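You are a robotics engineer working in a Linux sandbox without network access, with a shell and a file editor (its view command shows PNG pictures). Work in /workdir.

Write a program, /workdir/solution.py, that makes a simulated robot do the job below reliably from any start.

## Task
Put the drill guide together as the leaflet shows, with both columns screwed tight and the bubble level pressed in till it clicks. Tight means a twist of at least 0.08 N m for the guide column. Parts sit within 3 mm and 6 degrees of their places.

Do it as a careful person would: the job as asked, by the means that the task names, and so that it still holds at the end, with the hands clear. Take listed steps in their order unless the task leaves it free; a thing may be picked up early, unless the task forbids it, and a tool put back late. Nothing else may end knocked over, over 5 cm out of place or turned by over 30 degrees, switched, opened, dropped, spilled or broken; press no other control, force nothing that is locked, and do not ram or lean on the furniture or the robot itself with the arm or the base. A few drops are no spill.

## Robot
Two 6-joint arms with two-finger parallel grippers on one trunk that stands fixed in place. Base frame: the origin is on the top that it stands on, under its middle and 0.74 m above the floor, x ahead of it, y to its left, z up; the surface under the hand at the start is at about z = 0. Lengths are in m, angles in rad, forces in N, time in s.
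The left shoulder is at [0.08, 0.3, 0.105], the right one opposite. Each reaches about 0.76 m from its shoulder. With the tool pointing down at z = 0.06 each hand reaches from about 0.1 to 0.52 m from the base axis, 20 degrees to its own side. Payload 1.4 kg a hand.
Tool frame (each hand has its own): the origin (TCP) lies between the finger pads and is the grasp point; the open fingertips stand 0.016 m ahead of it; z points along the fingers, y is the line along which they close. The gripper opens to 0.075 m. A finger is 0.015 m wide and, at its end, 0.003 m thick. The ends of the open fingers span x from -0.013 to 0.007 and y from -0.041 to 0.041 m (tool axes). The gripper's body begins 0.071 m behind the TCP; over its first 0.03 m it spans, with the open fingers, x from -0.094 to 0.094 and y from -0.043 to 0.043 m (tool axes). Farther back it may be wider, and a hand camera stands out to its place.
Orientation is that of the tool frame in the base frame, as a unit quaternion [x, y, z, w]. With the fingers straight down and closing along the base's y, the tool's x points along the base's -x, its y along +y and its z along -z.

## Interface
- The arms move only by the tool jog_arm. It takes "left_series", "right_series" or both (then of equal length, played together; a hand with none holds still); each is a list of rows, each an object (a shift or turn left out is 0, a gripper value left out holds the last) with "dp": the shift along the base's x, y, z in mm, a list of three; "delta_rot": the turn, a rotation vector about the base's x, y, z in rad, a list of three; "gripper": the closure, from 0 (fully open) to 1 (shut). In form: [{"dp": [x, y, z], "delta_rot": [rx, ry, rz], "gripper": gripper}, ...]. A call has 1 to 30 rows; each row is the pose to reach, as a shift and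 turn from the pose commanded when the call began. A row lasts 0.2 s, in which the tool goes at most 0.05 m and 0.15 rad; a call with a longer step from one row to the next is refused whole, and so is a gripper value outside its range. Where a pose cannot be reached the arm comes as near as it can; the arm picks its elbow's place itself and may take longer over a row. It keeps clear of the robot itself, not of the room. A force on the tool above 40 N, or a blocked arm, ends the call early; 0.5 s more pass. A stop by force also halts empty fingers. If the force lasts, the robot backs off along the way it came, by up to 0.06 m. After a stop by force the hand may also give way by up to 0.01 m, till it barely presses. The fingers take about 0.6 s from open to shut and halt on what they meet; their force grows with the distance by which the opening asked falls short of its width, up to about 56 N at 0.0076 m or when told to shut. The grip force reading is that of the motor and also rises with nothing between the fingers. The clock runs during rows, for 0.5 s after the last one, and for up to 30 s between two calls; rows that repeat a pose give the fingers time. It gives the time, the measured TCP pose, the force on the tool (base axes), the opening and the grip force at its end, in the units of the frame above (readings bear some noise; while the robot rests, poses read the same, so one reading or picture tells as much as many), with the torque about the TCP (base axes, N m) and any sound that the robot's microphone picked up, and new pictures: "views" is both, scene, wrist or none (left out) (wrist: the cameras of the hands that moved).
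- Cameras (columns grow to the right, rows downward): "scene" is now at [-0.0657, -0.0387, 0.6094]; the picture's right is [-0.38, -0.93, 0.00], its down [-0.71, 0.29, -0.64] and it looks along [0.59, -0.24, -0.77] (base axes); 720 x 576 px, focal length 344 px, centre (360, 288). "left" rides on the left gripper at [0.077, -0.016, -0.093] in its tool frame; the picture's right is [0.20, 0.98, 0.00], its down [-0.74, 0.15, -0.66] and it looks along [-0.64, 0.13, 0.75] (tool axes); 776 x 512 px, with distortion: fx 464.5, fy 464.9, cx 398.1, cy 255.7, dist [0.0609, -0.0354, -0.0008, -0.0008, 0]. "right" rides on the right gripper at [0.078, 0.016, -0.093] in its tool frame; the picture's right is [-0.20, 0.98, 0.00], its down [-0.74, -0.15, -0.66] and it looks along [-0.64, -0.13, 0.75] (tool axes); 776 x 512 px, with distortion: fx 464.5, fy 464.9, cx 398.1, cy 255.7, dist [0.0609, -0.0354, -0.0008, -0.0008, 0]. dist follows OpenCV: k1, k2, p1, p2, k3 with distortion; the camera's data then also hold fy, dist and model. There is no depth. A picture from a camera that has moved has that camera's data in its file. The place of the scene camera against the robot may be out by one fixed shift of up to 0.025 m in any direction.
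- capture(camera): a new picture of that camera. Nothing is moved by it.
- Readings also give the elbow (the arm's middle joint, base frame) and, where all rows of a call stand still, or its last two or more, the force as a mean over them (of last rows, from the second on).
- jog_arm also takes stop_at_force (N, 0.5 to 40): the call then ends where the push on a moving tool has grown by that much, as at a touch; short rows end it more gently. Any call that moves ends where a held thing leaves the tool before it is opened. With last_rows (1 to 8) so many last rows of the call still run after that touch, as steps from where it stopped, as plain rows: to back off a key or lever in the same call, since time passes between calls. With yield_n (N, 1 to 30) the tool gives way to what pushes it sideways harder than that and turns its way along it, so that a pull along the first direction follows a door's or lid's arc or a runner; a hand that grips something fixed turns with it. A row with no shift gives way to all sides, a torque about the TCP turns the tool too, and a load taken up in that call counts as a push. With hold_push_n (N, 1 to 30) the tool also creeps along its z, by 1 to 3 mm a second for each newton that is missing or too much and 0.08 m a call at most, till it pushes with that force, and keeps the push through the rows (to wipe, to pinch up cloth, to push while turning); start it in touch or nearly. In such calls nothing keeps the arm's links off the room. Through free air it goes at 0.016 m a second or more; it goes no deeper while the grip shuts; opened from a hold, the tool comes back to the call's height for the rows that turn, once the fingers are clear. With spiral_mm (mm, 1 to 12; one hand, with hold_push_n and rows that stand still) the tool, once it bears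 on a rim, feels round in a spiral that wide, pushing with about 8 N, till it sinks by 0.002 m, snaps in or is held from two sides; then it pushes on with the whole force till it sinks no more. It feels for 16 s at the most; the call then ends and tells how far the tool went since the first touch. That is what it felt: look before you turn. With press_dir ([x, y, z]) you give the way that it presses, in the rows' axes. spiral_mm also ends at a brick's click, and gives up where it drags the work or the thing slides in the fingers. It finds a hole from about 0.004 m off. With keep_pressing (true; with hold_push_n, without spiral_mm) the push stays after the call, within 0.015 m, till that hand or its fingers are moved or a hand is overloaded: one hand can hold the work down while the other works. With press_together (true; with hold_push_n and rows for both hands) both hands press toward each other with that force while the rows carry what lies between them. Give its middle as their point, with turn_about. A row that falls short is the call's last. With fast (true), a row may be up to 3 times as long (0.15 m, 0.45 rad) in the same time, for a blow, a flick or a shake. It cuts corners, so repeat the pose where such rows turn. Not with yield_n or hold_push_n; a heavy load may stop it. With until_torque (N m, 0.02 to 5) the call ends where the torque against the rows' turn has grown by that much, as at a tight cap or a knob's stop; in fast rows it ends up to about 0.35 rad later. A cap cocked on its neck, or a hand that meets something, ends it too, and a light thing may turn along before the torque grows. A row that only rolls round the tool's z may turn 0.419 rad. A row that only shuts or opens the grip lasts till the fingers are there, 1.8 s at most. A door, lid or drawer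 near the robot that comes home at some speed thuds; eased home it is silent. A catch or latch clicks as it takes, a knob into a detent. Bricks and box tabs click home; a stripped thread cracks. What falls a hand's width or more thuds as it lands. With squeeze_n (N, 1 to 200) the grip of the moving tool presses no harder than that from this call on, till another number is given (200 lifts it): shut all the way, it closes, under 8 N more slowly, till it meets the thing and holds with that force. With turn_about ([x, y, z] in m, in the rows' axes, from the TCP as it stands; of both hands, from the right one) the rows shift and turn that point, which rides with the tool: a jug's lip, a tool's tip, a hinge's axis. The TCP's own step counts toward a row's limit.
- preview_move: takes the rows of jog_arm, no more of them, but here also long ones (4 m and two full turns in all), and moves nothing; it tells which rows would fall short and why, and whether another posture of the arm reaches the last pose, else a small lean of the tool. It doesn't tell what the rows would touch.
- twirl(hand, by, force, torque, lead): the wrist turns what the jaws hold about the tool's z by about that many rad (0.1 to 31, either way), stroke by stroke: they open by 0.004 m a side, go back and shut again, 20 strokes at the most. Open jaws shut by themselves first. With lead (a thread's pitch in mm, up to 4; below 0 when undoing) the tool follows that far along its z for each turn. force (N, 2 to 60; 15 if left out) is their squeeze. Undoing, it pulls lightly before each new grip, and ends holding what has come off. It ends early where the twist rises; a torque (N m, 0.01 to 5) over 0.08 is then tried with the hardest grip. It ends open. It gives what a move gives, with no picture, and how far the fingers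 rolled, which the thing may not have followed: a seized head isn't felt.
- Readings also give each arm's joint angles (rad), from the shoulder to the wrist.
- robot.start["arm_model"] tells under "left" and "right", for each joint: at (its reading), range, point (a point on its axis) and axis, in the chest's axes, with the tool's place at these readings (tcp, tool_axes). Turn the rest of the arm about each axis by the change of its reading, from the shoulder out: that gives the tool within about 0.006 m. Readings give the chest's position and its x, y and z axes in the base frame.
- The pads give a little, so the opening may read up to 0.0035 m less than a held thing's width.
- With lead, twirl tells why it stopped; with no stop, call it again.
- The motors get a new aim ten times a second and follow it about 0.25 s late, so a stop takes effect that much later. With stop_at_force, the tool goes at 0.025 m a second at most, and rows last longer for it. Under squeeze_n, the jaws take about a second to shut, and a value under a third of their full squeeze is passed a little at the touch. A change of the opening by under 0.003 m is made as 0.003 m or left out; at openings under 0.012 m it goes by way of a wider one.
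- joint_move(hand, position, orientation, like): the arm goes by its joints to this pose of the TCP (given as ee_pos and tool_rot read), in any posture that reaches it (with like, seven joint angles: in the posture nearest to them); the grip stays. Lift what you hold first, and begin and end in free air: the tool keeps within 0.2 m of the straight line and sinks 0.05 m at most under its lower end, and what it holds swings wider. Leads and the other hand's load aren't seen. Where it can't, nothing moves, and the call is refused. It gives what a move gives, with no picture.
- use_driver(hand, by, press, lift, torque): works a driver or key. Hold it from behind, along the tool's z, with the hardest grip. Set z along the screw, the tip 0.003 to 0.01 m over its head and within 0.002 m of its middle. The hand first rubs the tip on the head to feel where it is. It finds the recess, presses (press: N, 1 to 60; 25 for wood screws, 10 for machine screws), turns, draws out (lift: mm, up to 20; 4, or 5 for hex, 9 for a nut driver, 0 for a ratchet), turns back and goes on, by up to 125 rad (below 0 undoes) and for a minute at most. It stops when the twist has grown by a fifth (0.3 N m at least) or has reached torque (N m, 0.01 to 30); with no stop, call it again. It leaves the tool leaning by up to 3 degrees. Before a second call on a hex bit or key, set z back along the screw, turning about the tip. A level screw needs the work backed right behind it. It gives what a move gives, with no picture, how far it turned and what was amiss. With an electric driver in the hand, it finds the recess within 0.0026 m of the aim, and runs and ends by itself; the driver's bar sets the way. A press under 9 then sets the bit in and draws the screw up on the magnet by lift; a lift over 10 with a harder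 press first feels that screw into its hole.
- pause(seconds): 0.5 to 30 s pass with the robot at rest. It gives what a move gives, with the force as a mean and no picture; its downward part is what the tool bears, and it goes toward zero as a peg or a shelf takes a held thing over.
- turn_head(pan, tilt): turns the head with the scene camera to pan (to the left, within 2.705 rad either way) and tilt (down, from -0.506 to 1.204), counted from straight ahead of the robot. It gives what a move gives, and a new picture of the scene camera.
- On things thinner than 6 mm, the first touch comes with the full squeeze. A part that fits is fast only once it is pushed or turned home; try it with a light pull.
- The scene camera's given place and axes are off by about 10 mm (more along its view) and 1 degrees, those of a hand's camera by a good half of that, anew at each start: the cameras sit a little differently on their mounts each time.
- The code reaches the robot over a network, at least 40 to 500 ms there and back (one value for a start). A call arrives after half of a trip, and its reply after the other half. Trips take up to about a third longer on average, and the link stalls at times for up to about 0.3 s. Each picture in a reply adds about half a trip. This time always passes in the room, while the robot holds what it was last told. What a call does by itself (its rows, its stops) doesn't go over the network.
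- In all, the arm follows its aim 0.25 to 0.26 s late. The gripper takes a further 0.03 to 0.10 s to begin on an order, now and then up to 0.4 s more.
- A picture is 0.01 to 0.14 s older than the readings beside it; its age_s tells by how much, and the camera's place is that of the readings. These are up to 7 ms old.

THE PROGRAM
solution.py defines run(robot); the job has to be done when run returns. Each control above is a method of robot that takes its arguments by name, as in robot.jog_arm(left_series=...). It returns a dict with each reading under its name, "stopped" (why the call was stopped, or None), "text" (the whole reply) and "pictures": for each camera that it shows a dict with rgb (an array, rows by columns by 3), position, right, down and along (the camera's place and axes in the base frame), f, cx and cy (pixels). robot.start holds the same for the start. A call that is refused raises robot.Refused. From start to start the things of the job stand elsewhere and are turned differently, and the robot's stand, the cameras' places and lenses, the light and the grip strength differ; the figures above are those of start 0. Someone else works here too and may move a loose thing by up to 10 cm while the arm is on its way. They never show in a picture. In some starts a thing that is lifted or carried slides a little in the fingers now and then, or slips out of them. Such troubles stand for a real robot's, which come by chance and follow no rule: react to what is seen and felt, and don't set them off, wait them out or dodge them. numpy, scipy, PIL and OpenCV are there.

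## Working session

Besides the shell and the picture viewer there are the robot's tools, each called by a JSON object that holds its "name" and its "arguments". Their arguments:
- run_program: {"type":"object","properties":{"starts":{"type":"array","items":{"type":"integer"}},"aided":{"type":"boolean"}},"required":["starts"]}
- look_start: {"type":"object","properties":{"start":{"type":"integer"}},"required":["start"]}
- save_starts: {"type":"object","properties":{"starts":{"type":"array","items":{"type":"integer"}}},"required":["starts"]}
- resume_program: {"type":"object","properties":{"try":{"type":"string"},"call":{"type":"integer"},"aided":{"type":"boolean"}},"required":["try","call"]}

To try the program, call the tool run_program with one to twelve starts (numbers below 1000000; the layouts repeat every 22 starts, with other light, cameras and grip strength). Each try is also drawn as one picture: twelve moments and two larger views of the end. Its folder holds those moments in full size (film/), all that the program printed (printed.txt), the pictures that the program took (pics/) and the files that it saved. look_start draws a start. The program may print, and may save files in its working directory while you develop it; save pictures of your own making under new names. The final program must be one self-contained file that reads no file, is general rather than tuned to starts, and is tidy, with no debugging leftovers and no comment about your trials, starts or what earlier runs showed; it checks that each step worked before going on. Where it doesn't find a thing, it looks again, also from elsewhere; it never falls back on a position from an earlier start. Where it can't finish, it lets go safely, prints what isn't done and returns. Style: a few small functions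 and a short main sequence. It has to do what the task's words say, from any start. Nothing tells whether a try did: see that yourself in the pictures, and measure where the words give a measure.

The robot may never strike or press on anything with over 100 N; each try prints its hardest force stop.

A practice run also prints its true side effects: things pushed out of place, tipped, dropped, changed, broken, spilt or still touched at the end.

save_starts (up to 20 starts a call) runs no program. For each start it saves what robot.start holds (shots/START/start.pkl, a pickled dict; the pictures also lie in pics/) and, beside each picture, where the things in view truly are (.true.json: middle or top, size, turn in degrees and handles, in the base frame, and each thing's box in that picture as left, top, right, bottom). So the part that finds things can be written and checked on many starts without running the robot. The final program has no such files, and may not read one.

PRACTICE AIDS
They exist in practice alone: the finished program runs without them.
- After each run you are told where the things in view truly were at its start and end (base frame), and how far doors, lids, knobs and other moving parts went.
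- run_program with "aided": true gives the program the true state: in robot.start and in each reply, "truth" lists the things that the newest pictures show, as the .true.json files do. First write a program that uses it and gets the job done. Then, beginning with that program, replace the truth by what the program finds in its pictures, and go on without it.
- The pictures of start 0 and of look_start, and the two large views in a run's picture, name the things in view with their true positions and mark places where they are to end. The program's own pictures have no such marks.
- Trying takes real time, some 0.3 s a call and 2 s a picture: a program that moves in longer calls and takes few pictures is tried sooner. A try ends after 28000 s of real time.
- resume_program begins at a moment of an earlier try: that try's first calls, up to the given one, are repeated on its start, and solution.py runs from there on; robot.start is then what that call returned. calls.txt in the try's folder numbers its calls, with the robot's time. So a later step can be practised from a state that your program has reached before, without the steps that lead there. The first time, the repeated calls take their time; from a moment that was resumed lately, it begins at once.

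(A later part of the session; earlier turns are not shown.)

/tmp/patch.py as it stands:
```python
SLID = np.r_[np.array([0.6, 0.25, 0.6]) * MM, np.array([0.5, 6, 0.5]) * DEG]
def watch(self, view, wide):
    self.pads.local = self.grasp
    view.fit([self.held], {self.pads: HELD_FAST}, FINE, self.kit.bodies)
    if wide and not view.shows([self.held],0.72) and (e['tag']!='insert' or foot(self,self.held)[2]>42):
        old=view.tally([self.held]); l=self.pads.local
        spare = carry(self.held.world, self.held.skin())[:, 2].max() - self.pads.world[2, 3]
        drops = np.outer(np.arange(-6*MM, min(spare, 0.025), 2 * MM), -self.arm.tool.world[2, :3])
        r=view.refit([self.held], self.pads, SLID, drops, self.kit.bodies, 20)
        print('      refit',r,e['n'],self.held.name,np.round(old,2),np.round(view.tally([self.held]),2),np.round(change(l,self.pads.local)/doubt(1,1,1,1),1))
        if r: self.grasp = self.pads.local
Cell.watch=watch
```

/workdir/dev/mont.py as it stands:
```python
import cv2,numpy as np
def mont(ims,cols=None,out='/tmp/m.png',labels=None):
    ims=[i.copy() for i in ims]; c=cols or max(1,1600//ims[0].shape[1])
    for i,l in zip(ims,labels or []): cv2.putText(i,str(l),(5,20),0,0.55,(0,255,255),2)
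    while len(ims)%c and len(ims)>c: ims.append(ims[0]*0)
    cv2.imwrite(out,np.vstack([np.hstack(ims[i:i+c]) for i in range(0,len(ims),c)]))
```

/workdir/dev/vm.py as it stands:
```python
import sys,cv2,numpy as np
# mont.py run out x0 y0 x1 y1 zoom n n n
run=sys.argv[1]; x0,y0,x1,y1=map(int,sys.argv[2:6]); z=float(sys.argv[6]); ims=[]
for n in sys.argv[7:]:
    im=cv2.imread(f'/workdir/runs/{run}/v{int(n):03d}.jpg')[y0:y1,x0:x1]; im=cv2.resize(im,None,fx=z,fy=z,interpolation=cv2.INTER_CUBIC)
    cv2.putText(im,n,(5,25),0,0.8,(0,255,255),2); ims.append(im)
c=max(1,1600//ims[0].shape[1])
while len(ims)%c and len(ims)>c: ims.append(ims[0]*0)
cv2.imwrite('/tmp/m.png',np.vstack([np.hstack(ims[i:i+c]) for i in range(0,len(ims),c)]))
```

```bash
cd /workdir && sed -n '28,70p' runs/024_start15/trace.txt | cut -c1-240; python dev/vm.py 024_start15 0 0 776 512 0.68 12 13 14 15 16 17
```

```text
  [22] t26 n4 dp[-0.1 -0.1 30. ] dr[-0. -0. -0.]  -> [ 185.2 -202.3  100.3] F[ 0.  -0.5 -0.8] M[0.01 0.03 0.  ] w25.0 gf27.1
  pic10 lift tcp[ 187.1 -206.8   98.7] off[ 1.9 -4.5 -1.6] fix[-0.4 -0.2  0.3] boar252/0.94 base312/0.83 pin54/0.91 pin54/0.91 spri66/0.89 spri23/1.00 stan14/1.00 bush68/0.84
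     held [-217.   -88.9   55.5] t 0   bushing [ 185. -203.   81.] y0.0 t0
      yaw 0.98 -10.0
   route [array([ 435., -162.,  149.]), array([ 403., -115.,   91.])] cpu 0.2
  [24] t29 n12 dp[249.1  40.   49.8] dr[ 0.2 -0.9 -3.1]  -> [ 324.4 -181.6  127.7] F[-1.4 -0.1 -1.1] M[-0.03 -0.05  0.05] w0.0 gf22.0 >> stopped in row 7 (right hand): the held thing left the tool; the commanded pose is now the measured one
   !! carry_over the arm was stopped on its way
== recover bushing [0 0]
  [25] t31 n2 dp[0 0 0] dr[0. 0. 0.] g0.44  -> [ 324.3 -181.3  127.8] F[-1.  -0.1  0. ] M[-0.02 -0.04  0.  ] w42.1 gf0.0
  [26] t32 n5 dp[ -6.5 -31.4  24.3] dr[-0.1 -0.1 -0. ]  -> [ 318.6 -213.6  150.9] F[ 0.5  0.7 -0.4] M[-0.02 -0.01  0.  ] w42.1 gf0.2
  [27] t34 n2 dp[0 0 0] dr[0. 0. 0.] g0.20  -> [ 318.8 -213.5  151.8] F[-0.6  0.4 -0.9] M[-0.01 -0.02 -0.03] w60.5 gf0.2
== find bushing
   route [array([ 338., -191.,  120.])] cpu 0.0
  [28] t35 n3 dp[ 18.1  24.  -31.4] dr[-11.6   2.8   1.3]  -> [ 335.1 -190.5  118.2] F[-1.5 -0.9 -0.7] M[0.05 0.02 0.03] w60.5 gf0.0
  pic11 find tcp[ 335.7 -190.7  117.9] off[ 0.6 -0.2 -0.3] fix[-0.4  1.6  0.1] boar89/0.73 base283/0.80 pin55/0.53 leve40/1.00 colu31/1.00 spri74/0.88 spri79/0.99 carr163/1.00 stan67/1.00 spin21/0.86
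   route [array([ 273., -185.,  120.])] cpu 0.0
  [30] t52 n10 dp[-63.1   5.4   2.2] dr[ -0.2   0.5 -60.1]  -> [ 272.9 -183.1  121.7] F[1.2 1.  0. ] M[ 0.   -0.03  0.  ] w60.5 gf0.1
  pic12 find tcp[ 274.5 -182.9  121.5] off[ 1.6  0.2 -0.2] fix[0.3 0.2 0.2] boar104/0.77 base273/0.81 pin55/0.56 pin50/0.56 colu113/0.92 spri94/0.76 spri27/0.96 carr171/0.59 stan36/0.94
   route [array([ 292., -205.,  130.])] cpu 0.0
  [32] t56 n12 dp[ 18.6 -21.6   9.2] dr[ 8.5 -6.9 69.5]  -> [ 292.3 -205.2  131.3] F[1.6 1.3 1.3] M[-0.02 -0.01 -0.03] w60.5 gf0.1
  pic13 find tcp[ 293.2 -206.2  130.7] off[ 0.9 -1.  -0.6] fix[ 0.  -0.4  0.3] boar133/0.86 base302/0.87 pin55/0.75 pin55/0.85 colu86/0.90 colu54/0.93 spri104/0.88 spri92/1.00 carr38/1.00 stan54/1.00
   > polish 0.73 mid[ 279. -170.   24.] t76 dir89
   > found mid[ 279. -170.   24.] t76 dir89 TRUE  bushing [ 277. -171.   24.] y-4.0 t75 cpu 18
  pic14 find tcp[ 293.2 -206.3  130.7] off[ 0.9 -1.1 -0.6] fix[-0.1 -0.1 -0. ] boar134/0.86 base302/0.87 bush83/0.84 pin55/0.71 pin55/0.84 colu86/0.93 colu54/0.91 spri84/0.99 spri92/1.00 carr38/1.00 stan54/1.00
   > best_grasp none
  [35] preview_move every row is in reach
   > best_pinch at 24 az 89 lean 110 tool tilt 34 cpu 4.3
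== pick bushing
  [36] t66 n2 dp[0 0 0] dr[0. 0. 0.] g0.51  -> [ 291.8 -205.   131.4] F[-0.5  0.1  1. ] M[ 0.01 -0.03  0.01] w37.4 gf0.0
   route [array([ 279., -206.,   42.])] cpu 0.0
  [37] t68 n5 dp[-13.2  -1.  -88.1] dr[23.5 -0.8 -0.2]  -> [ 277.7 -207.5   44. ] F[ 1.7 -0.5  4.2] M[-0.08  0.13  0.05] w37.4 gf0.1
  pic15 pick tcp[ 278.9 -209.3   43. ] off[ 1.2 -1.8 -1. ] fix[ 0.9 -1.5  0.4] boar209/0.82 base144/0.68 bush49/0.84 pin43/0.67 pin32/0.66 colu37/1.00 colu70/0.83 spri63/0.79 spri35/0.74
  [39] t70 n4 dp[ 0.3 25.6 -7. ] dr[0.3 0.2 0.4]  -> [ 275.2 -194.    39.6] F[ -1.2 -12.7  29.1] M[-0.16  0.63  0.28] w37.4 gf0.0
     REFIT tool [ 0.3 -0.1  2.7 -0.2 -1.   0.1] [629.     0.36] [670.     0.76]
  pic16 pick tcp[ 279.5 -197.3   43.2] off[ 4.3 -3.3  3.6] fix[ 3.2 -1.2  4.6] boar183/0.84 base170/0.66 bush54/0.72 pin37/0.59 pin42/0.67 colu80/0.84 spri66/0.82 spri38/0.84
  [41] t73 n5 dp[ -0.6  34.7 -12.9] dr[3.5 0.4 1.5]  -> [ 278.  -191.5   43.2] F[-3.3 -4.6 15.2] M[-0.09 -0.31 -0.09] w37.1 gf0.0 >> stopped in row 2 (right hand): the force on the tool passed its limit at 40 N (the readings are from after 
     REFIT tool [ 0.   1.  -2.1 -0.5  1.2  0.1] [679.     0.43] [666.     0.72]
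     REFIT bushing [-0.3 -2.6 -0.  -0.   0.   0.5] [53.    0.34] [52.    0.83]
  pic17 pick tcp[ 279.8 -194.4   42.9] off[ 1.8 -2.9 -0.3] fix[-2.5  0.4 -3.9] boar178/0.89 base171/0.67 bush52/0.85 pin36/0.67 pin44/0.66 colu81/0.86 spri66/0.80 spri38/0.79
  [43] t78 n4 dp[0 0 0] dr[0. 0. 0.] g1.00 squeeze_n=30 -> [ 283.9 -189.9   41.2] F[ 3.5 -1.6  3.9] M[0.04 0.11 0.08] w9.0 gf28.4
   !! pick the bushing is not in the hand
== recover bushing [0 0]
  [44] t80 n2 dp[0 0 0] dr[0. 0. 0.] g0.51  -> [ 285.  -190.2   41.4] F[ 0.2 -0.4  0. ] M[ 0.    0.   -0.03] w36.7 gf0.0
```

View /tmp/m.png

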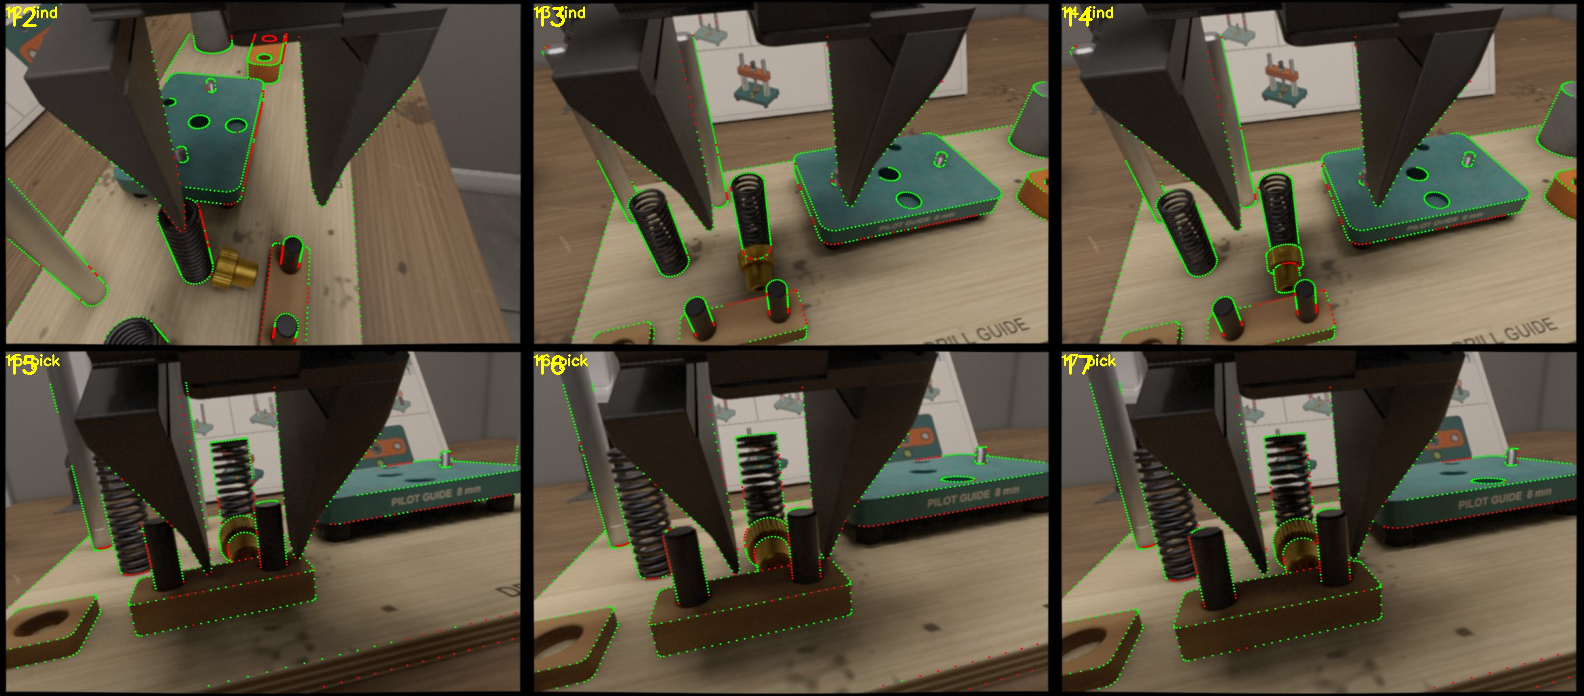

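```bash
cd /workdir; wc -l src/*.py; cat b.sh; ls dev; ls /tmp/patch.py
```

```text
   98 src/a_geom.py
  193 src/b_shapes.py
   61 src/c_kit.py
  194 src/d_vision.py
  157 src/e_arm.py
  125 src/f_cell.py
  169 src/g_find.py
  129 src/h_grasp.py
  296 src/i_steps.py
   14 src/z_main.py
 1436 total
#!/bin/bash
# dev build: b.sh dev/xN.py
cd /workdir && cat src/[a-y]_*.py dev/dbg.py dev/x1.py "$@" > solution.py && python -m py_compile solution.py
armerr.py
calib.pkl
calib.py
crop.py
dbg.py
dims.py
e1.py
e2.py
e3.py
env.py
errmodel.py
fake.py
findtest.py
fing.pkl
fing.py
fing2.py
fit.py
geo.py
held.py
kin.py
lg.py
lib0.py
m1.png
mont.py
moves.py
poses.pkl
r1.py
r2.py
r3.py
r4.py
r5.py
r6.py
r7.py
rw.py
s.sh
src_021
src_023
sum.py
t1.py
vl.py
vm.py
x1.py
x2.py
x3.py
x4.py
x5.py
/tmp/patch.py
```

```bash
cd /workdir; cat src/a_geom.py src/b_shapes.py src/c_kit.py
```

```text
"""Puts the drill guide together with the right arm, guided by its hand camera.

Each picture is matched with a model of the kit, edge by edge. That gives the true pose of the
hand, of the parts and of the part in the fingers, so every move is aimed by what is seen.
"""
from collections import namedtuple

import cv2
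import numpy as np
from scipy.ndimage import gaussian_filter1d
from scipy.spatial import ConvexHull
from scipy.spatial.transform import Rotation

MM = 0.001
DEG = np.pi / 180
UP = np.array([0.0, 0.0, 1.0])


class Trouble(Exception):
    """A step cannot be finished."""


# ---------------------------------------------------------------- poses

def rotation(vector):
    return cv2.Rodrigues(np.asarray(vector, float))[0]


def rotvec(matrix):
    return Rotation.from_matrix(matrix).as_rotvec()


def pose(place=(0, 0, 0), turn=np.eye(3)):
    result = np.eye(4)
    result[:3, :3], result[:3, 3] = turn, place
    return result


def upright(x, y, z, yaw=0.0):
    return pose((x, y, z), rotation(yaw * UP))


def inverse(frame):
    return pose(-frame[:3, :3].T @ frame[:3, 3], frame[:3, :3].T)


def carry(frame, points):
    return np.asarray(points) @ frame[:3, :3].T + frame[:3, 3]


def unit(vectors):
    return vectors / (np.linalg.norm(vectors, axis=-1, keepdims=True) + 1e-12)


def heading(frame):
    return np.arctan2(frame[1, 0], frame[0, 0])


def first(option):
    return option[0]


def change(start, end):
    """The shift and the turn that lead from one pose to another."""
    return np.r_[end[:3, 3] - start[:3, 3], rotvec(end[:3, :3] @ start[:3, :3].T)]


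def changed(frame, step):
    return pose(frame[:3, 3] + step[:3], rotation(step[3:]) @ frame[:3, :3])


def between(start, end, share):
    return changed(start, share * change(start, end))


def apart(start, end):
    """The distance and the angle between two poses."""
    cosine = (np.trace(end[:3, :3] @ start[:3, :3].T) - 1) / 2
    return np.linalg.norm(end[:3, 3] - start[:3, 3]), np.arccos(np.clip(cosine, -1, 1))


def line(start, end, stride):
    """Poses along the straight way, the end included."""
    distance, angle = apart(start, end)
    count = int(max(distance / stride, angle / min(0.12, 6 * stride))) + 1
    return [between(start, end, k / count) for k in range(1, count + 1)]


def aim(azimuth, lean):
    """Tool axes: fingers down, leaned towards the azimuth, closing level and across it."""
    return rotation(azimuth * UP) @ rotation((0, -lean, 0)) @ np.diag([-1.0, 1.0, -1.0])


def lying(direction):
    """The axes of a rod that lies with its top in that direction and its x downward."""
    return rotation(direction * UP) @ rotation((0, np.pi / 2, 0))


# ---------------------------------------------------------------- shapes

# How the colour changes from inside a part to outside it; zero allows any change.
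DARK, PALE, ANY = (0.58, 0.58, 0.58), (-0.58, -0.58, -0.58), (0.0, 0.0, 0.0)
TEAL, ORANGE, YELLOW, GREEN = (0.85, -0.35, -0.35), (-0.6, 0.55, 0.55), (-0.4, -0.3, 0.9), (0.8, -0.6, 0.0)


def edge_rows(points, along, outward, tint, comb=0.0):
    """Edge samples, one per row: point, tangent, outward direction, tint, coil pitch."""
    columns = [np.broadcast_to(c, points.shape) for c in (points, along, outward, tint)]
    return np.hstack(columns + [np.full((len(points), 1), comb)])


class Solid:
    """A convex shape, given by the normals of its faces and its extent along them."""

    def __init__(self, faces, extent):
        self.faces, self.extent = faces, extent

    def hides(self, eye, points, margin):
        """Whether the shape, grown by the margin, lies between the eye and each point."""
        room = self.extent + margin - self.faces @ eye
        rate = (points - eye) @ self.faces.T
        cross = room / np.where(np.abs(rate) < 1e-9, 1e-9, rate)
        enter = np.where(rate < -1e-9, cross, 0).max(1)
        return enter < np.where(rate < -1e-9, 1, cross).min(1)


class Block(Solid):
    """An upright prism with rounded corners, given in mm; a rod if it is all corner. Its two bevels may differ."""

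    def __init__(self, radius, low, high, tint, at=(0, 0), half=None, bevel=0.0, comb=0.0, gap=3.0):
        self.radius, self.low, self.high = radius * MM, low * MM, high * MM
        self.tint, self.bevels, self.comb, self.gap = tint, np.full(2, bevel) * MM, comb * MM, gap * MM
        self.at = np.array(at) * MM
        self.core = np.array(half or (radius, radius)) * MM - self.radius
        self.rim, self.out = self.trace()
        angles = np.arange(24) * np.pi / 12
        walls = np.c_[np.cos(angles), np.sin(angles)]
        super().__init__(np.r_[np.c_[walls, np.zeros(24)], [UP, -UP]],
                         np.r_[walls @ self.at + np.abs(walls) @ self.core + self.radius, self.high, -self.low])

    def trace(self):
        """Points round the prism and their outward normals."""
        count = 4 * max(4, int(np.ceil(np.pi / 2 * self.radius / self.gap))) if self.radius else 0
        angles = (np.arange(count) + 0.5) * 2 * np.pi / max(count, 1)
        out = [np.c_[np.cos(angles), np.sin(angles)]]
        rim = [np.sign(out[0]) * self.core + self.radius * out[0]]
        for normal in np.r_[np.eye(2), -np.eye(2)]:
            span = np.abs(normal[::-1]) * self.core
            count = int(2 * span.max() / self.gap)
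            steps = (np.arange(count)[:, None] + 0.5) * 2 / max(count, 1) - 1
            rim.append(normal * (self.core + self.radius) + steps * span)
            out.append(np.tile(normal, (count, 1)))
        return [np.pad(np.vstack(rows), ((0, 0), (0, 1))) for rows in ([r + self.at for r in rim], out)]

    def edges(self, eye):
        """The outline seen from the eye, and the creases of an unbevelled block."""
        rows = [self.sides(eye)]
        along = np.cross(UP, self.out)
        for height, sign, bevel in zip((self.low, self.high), (-1, 1), self.bevels):
            points = self.rim + height * UP
            front = ((eye - points) * self.out).sum(1)
            above = sign * (eye[2] - height)
            flat = (np.abs(front) > abs(above))[:, None]
            points = points - bevel * np.where(flat, self.out, sign * UP)
            outward = unit(self.out + sign * UP)
            rows.append(edge_rows(points, along, outward, self.tint)[(front > 0) != (above > 0)])
            if above > 0 and not bevel:
                rows.append(edge_rows(points, along, outward, ANY)[front > 0])
        return np.vstack(rows)

    def sides(self, eye):
        count = max(2, int((self.high - self.low) / self.gap))
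        heights = np.linspace(self.low + self.bevels[0] + MM, self.high - self.bevels[1] - MM, count)
        rows = []
        for sign in (1, -1):
            centre = self.at
            for _ in range(3):
                sight = eye[:2] - centre
                graze = np.arccos(min(0.99, self.radius / np.linalg.norm(sight)))
                angle = np.arctan2(sight[1], sight[0]) + sign * graze
                normal = np.array([np.cos(angle), np.sin(angle), 0.0])
                centre = self.at + np.sign(normal[:2]) * self.core
            foot = np.r_[centre, 0] + self.radius * normal
            rows.append(edge_rows(foot + heights[:, None] * UP, UP, normal, self.tint, self.comb))
        return np.vstack(rows)

    def distance(self, points):
        level = np.linalg.norm(np.maximum(np.abs(points[:, :2] - self.at) - self.core, 0), axis=1) - self.radius
        upward = np.maximum(points[:, 2] - self.high, self.low - points[:, 2])
        return np.where((level > 0) & (upward > 0), np.hypot(level, upward), np.maximum(level, upward))


class Hole(Block):
    """The bevelled mouth of a bore in a top face."""

    def __init__(self, radius, height, at=(0, 0), bevel=0.8):
        super().__init__(radius, height - bevel, height, DARK, at, bevel=bevel, gap=2.0)

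    def edges(self, eye):
        above = eye[2] - self.high
        front = ((eye - self.rim) * self.out).sum(1)
        points = self.rim + np.where((front > above)[:, None], self.high * UP + self.bevels[1] * self.out, self.low * UP)
        steep = above > 0.2 * np.linalg.norm(eye[:2] - self.at)
        return edge_rows(points, np.cross(UP, self.out), self.out, DARK)[:len(points) * steep]


class Body:
    """Something rigid, with its pose in its parent's frame. A stray part is one that has left its packing."""

    def __init__(self, name, parent=None, local=np.eye(4), blocks=(), holes=()):
        self.name, self.parent, self.local = name, parent, local.copy()
        self.blocks, self.holes, self.stray = blocks, holes, False

    @property
    def size(self):
        """Its greatest radius and its height."""
        return max(block.radius + block.core.max() for block in self.blocks), max(block.high for block in self.blocks)

    @property
    def middle(self):
        return carry(self.world, self.size[1] / 2 * UP)

    @property
    def world(self):
        return self.parent.world @ self.local if self.parent else self.local

    def chain(self):
        return [self] + (self.parent.chain() if self.parent else [])

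    def attach(self, parent, world=None):
        world = self.world if world is None else world
        self.parent, self.local = parent, inverse(parent.world) @ world if parent else world

    def edges(self, eye):
        """Edge samples in the body's frame that its own blocks leave in view."""
        rows = np.vstack([block.edges(eye) for block in self.blocks])
        for block in self.blocks:
            rows = rows[~block.hides(eye, rows[:, :3], -0.5 * MM - block.bevels.max() / 2)]
        return np.vstack([rows] + [hole.edges(eye) for hole in self.holes])

    def hides(self, eye, points, margin):
        into = inverse(self.world)
        return np.any([block.hides(carry(into, eye), carry(into, points), margin) for block in self.blocks], axis=0)

    def distance(self, points):
        points = carry(inverse(self.world), points)
        return np.min([block.distance(points) for block in self.blocks], axis=0)

    def skin(self):
        """Points all over the body's walls, in its own frame."""
        return np.vstack([block.rim[::int(7 * MM / block.gap)] + height * UP for block in self.blocks
                          for height in np.linspace(block.low, block.high, 2 + int(100 * (block.high - block.low)))])


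class Fingers(Body):
    """Both fingers, in the tool's frame."""

    # outer root, outer knee, outer tip, near and far corner of the pad's tip, far and near corner of its root
    CORNERS = MM * np.array([[6.1, 23.9, -51.5], [6.1, 7.5, -12.4], [5.9, 2.7, 15.6], [4.9, 0.1, 15.5],
                             [-7.6, -0.4, 13.1], [-57.6, 2.7, -43.1], [4.7, 2.7, -50.9]])
    ROOT = MM * np.array([[10, 0, -62], [10, 28, -62], [-70, 0, -62], [-50, 28, -62], [10, 28, -48]])
    width = 0.075

    def placed(self, points, side):
        return (points + (0, self.width / 2, 0)) * (1, side, 1)

    def hulls(self):
        parts = self.CORNERS[1:5], np.r_[self.CORNERS[[0, 1, 3, 4, 5, 6]], self.ROOT]
        return [self.placed(part, side) for part in parts for side in (1, -1)]

    def adjust(self, width):
        self.width = width
        planes = [ConvexHull(hull).equations for hull in self.hulls()]
        self.blocks = [Solid(rows[:, :3], -rows[:, 3]) for rows in planes]

    def edges(self, eye):
        rows = []
        for side in (1, -1):
            corners = self.placed(self.CORNERS, side)
            lines = [(0, 1, 14), (1, 2, 6), (2, 3, 2)]
            if side * eye[1] < self.width / 2 - 4 * MM:
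                lines += [(3, 4, 4), (4, 5, 16)]
            for first, last, count in lines:
                start, along = corners[first], corners[last] - corners[first]
                outward = unit(np.cross(along, start - eye))
                outward *= np.sign(outward @ (start - corners.mean(0)))
                points = start + np.linspace(0.12, 0.88, count)[:, None] * along
                rows.append(edge_rows(points, unit(along), outward, DARK))
        return np.vstack(rows)


# ---------------------------------------------------------------- the kit (mm)

BOARD_TOP, PLATE_TOP, STUD_TOP, LEAFLET_FOOT = 12, 30.1, 41.7, 140
STUDS, PIN_HOLES, RECESS = ((48, 0), (-48, 0)), ((24, 36), (-24, 36)), (0, -34)
PEGS = (7.5, (-123, 2)), (7.5, (-188, 2)), (3.5, (-150, 65)), (3.5, (-225, 65))

SHAPES = {
    "board": ([Block(0, 1.4, BOARD_TOP, PALE, half=(250, 110), gap=6),
               Block(3.2, BOARD_TOP, 19.9, DARK, (-215, -62), (17, 17)),
               Block(3.2, BOARD_TOP, 25.7, DARK, (-140, -62), (38, 13))]
              + [Block(radius, BOARD_TOP, 26, DARK, at) for radius, at in PEGS], []),
    "base": ([Block(10.3, 14.4, PLATE_TOP, TEAL, half=(75, 50))]
             + [Block(4, PLATE_TOP, STUD_TOP, ANY, at, bevel=0.9) for at in STUDS],
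             [Hole(9.4, PLATE_TOP, at, 0.5) for at in ((0, 0), RECESS)]
             + [Hole(6.25, PLATE_TOP, at, 0.5) for at in PIN_HOLES]),
    "bushing": ([Block(9, 0, 15, YELLOW, bevel=1.0, gap=2), Block(12.85, 15, 27.2, YELLOW, bevel=0.8, gap=2)],
                [Hole(4.5, 27.2, bevel=1.75)]),
    "pin": ([Block(5.9, 0, 42.2, DARK, bevel=1.15, gap=1.5)], []),
    "level": ([Block(8.9, 0, 15.4, YELLOW, bevel=0.9, gap=1.5), Block(6.9, 15.2, 15.4, GREEN, bevel=0.01, gap=1.5)], []),
    "column": ([Block(8, 0, 150.2, ANY, bevel=(0, 1.6), gap=2), Block(4.2, 0, 0.2, DARK, bevel=0.01, gap=1)], []),
    "spring": ([Block(11.4, 0.6, 69.6, DARK, bevel=0.8, comb=5.5, gap=2)], []),
    "carriage": ([Block(12.6, 0.3, 24, ORANGE, half=(66, 19))], [Hole(8.4, 24, at, 1.3) for at in STUDS + ((0, 0),)]),
    "stand": ([Block(25.9, 0, 62, ANY)], []),
    "spindle": ([Block(4, 0, 62, ANY, bevel=2.0, gap=2), Block(8, 62, 91, ANY, bevel=0.8, gap=2),
                 Block(14, 91, 99, DARK, bevel=0.8, gap=2), Block(10.2, 95, 126.5, DARK, bevel=0.8, gap=6)], []),
}

# Where the parts are packed on the board: only the places to look at first.
PACKING = {"base": [(0, 30, 12)], "bushing": [(-215, -62, 12)], "pin": [(-117, -62, 12), (-163, -62, 12)],
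           "level": [(140, -68, 12)], "column": [(-150, 65, 12), (-225, 65, 12)],
           "spring": [(-123, 2, 12), (-188, 2, 12)], "carriage": [(180, -12, 12)],
           "stand": [(200, 68, 12)], "spindle": [(200, 68, 16)]}


class Kit:
    """The board and all the parts."""

    def __init__(self):
        self.board = Body("board", None, np.eye(4), *SHAPES["board"])
        self.parts = {name: [Body(name, self.board, pose(np.array(at) * MM), *SHAPES[name]) for at in places]
                      for name, places in PACKING.items()}
        self.base = self.parts["base"][0]
        self.bodies = [self.board] + [part for parts in self.parts.values() for part in parts]

    def floor(self, points):
        """The height of the table, the board or the base's plate under each point."""
        heights = np.zeros(len(points))
        for body in self.bodies[:2]:
            slab, local = body.blocks[0], carry(inverse(body.world), points) * (1, 1, 0)
            heights[slab.distance(local + slab.high * UP) < 1e-6] = body.world[2, 3] + slab.high
        return heights

    def clearance(self, tools, spheres, ignore=()):
        """For each tool pose, the gap from the spheres to the table, the leaflet's side and the bodies."""
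        tools = np.array(tools)
        points = (spheres[:, :3] @ tools[:, :3, :3].transpose(0, 2, 1) + tools[:, None, :3, 3]).reshape(-1, 3)
        _, y, z = carry(inverse(self.board.world), points).T
        gaps = [z, LEAFLET_FOOT * MM + 0.36 * z - y] + [b.distance(points) for b in self.bodies if b not in ignore]
        return (np.min(gaps, axis=0).reshape(len(tools), -1) - spheres[:, 3]).min(1)
```

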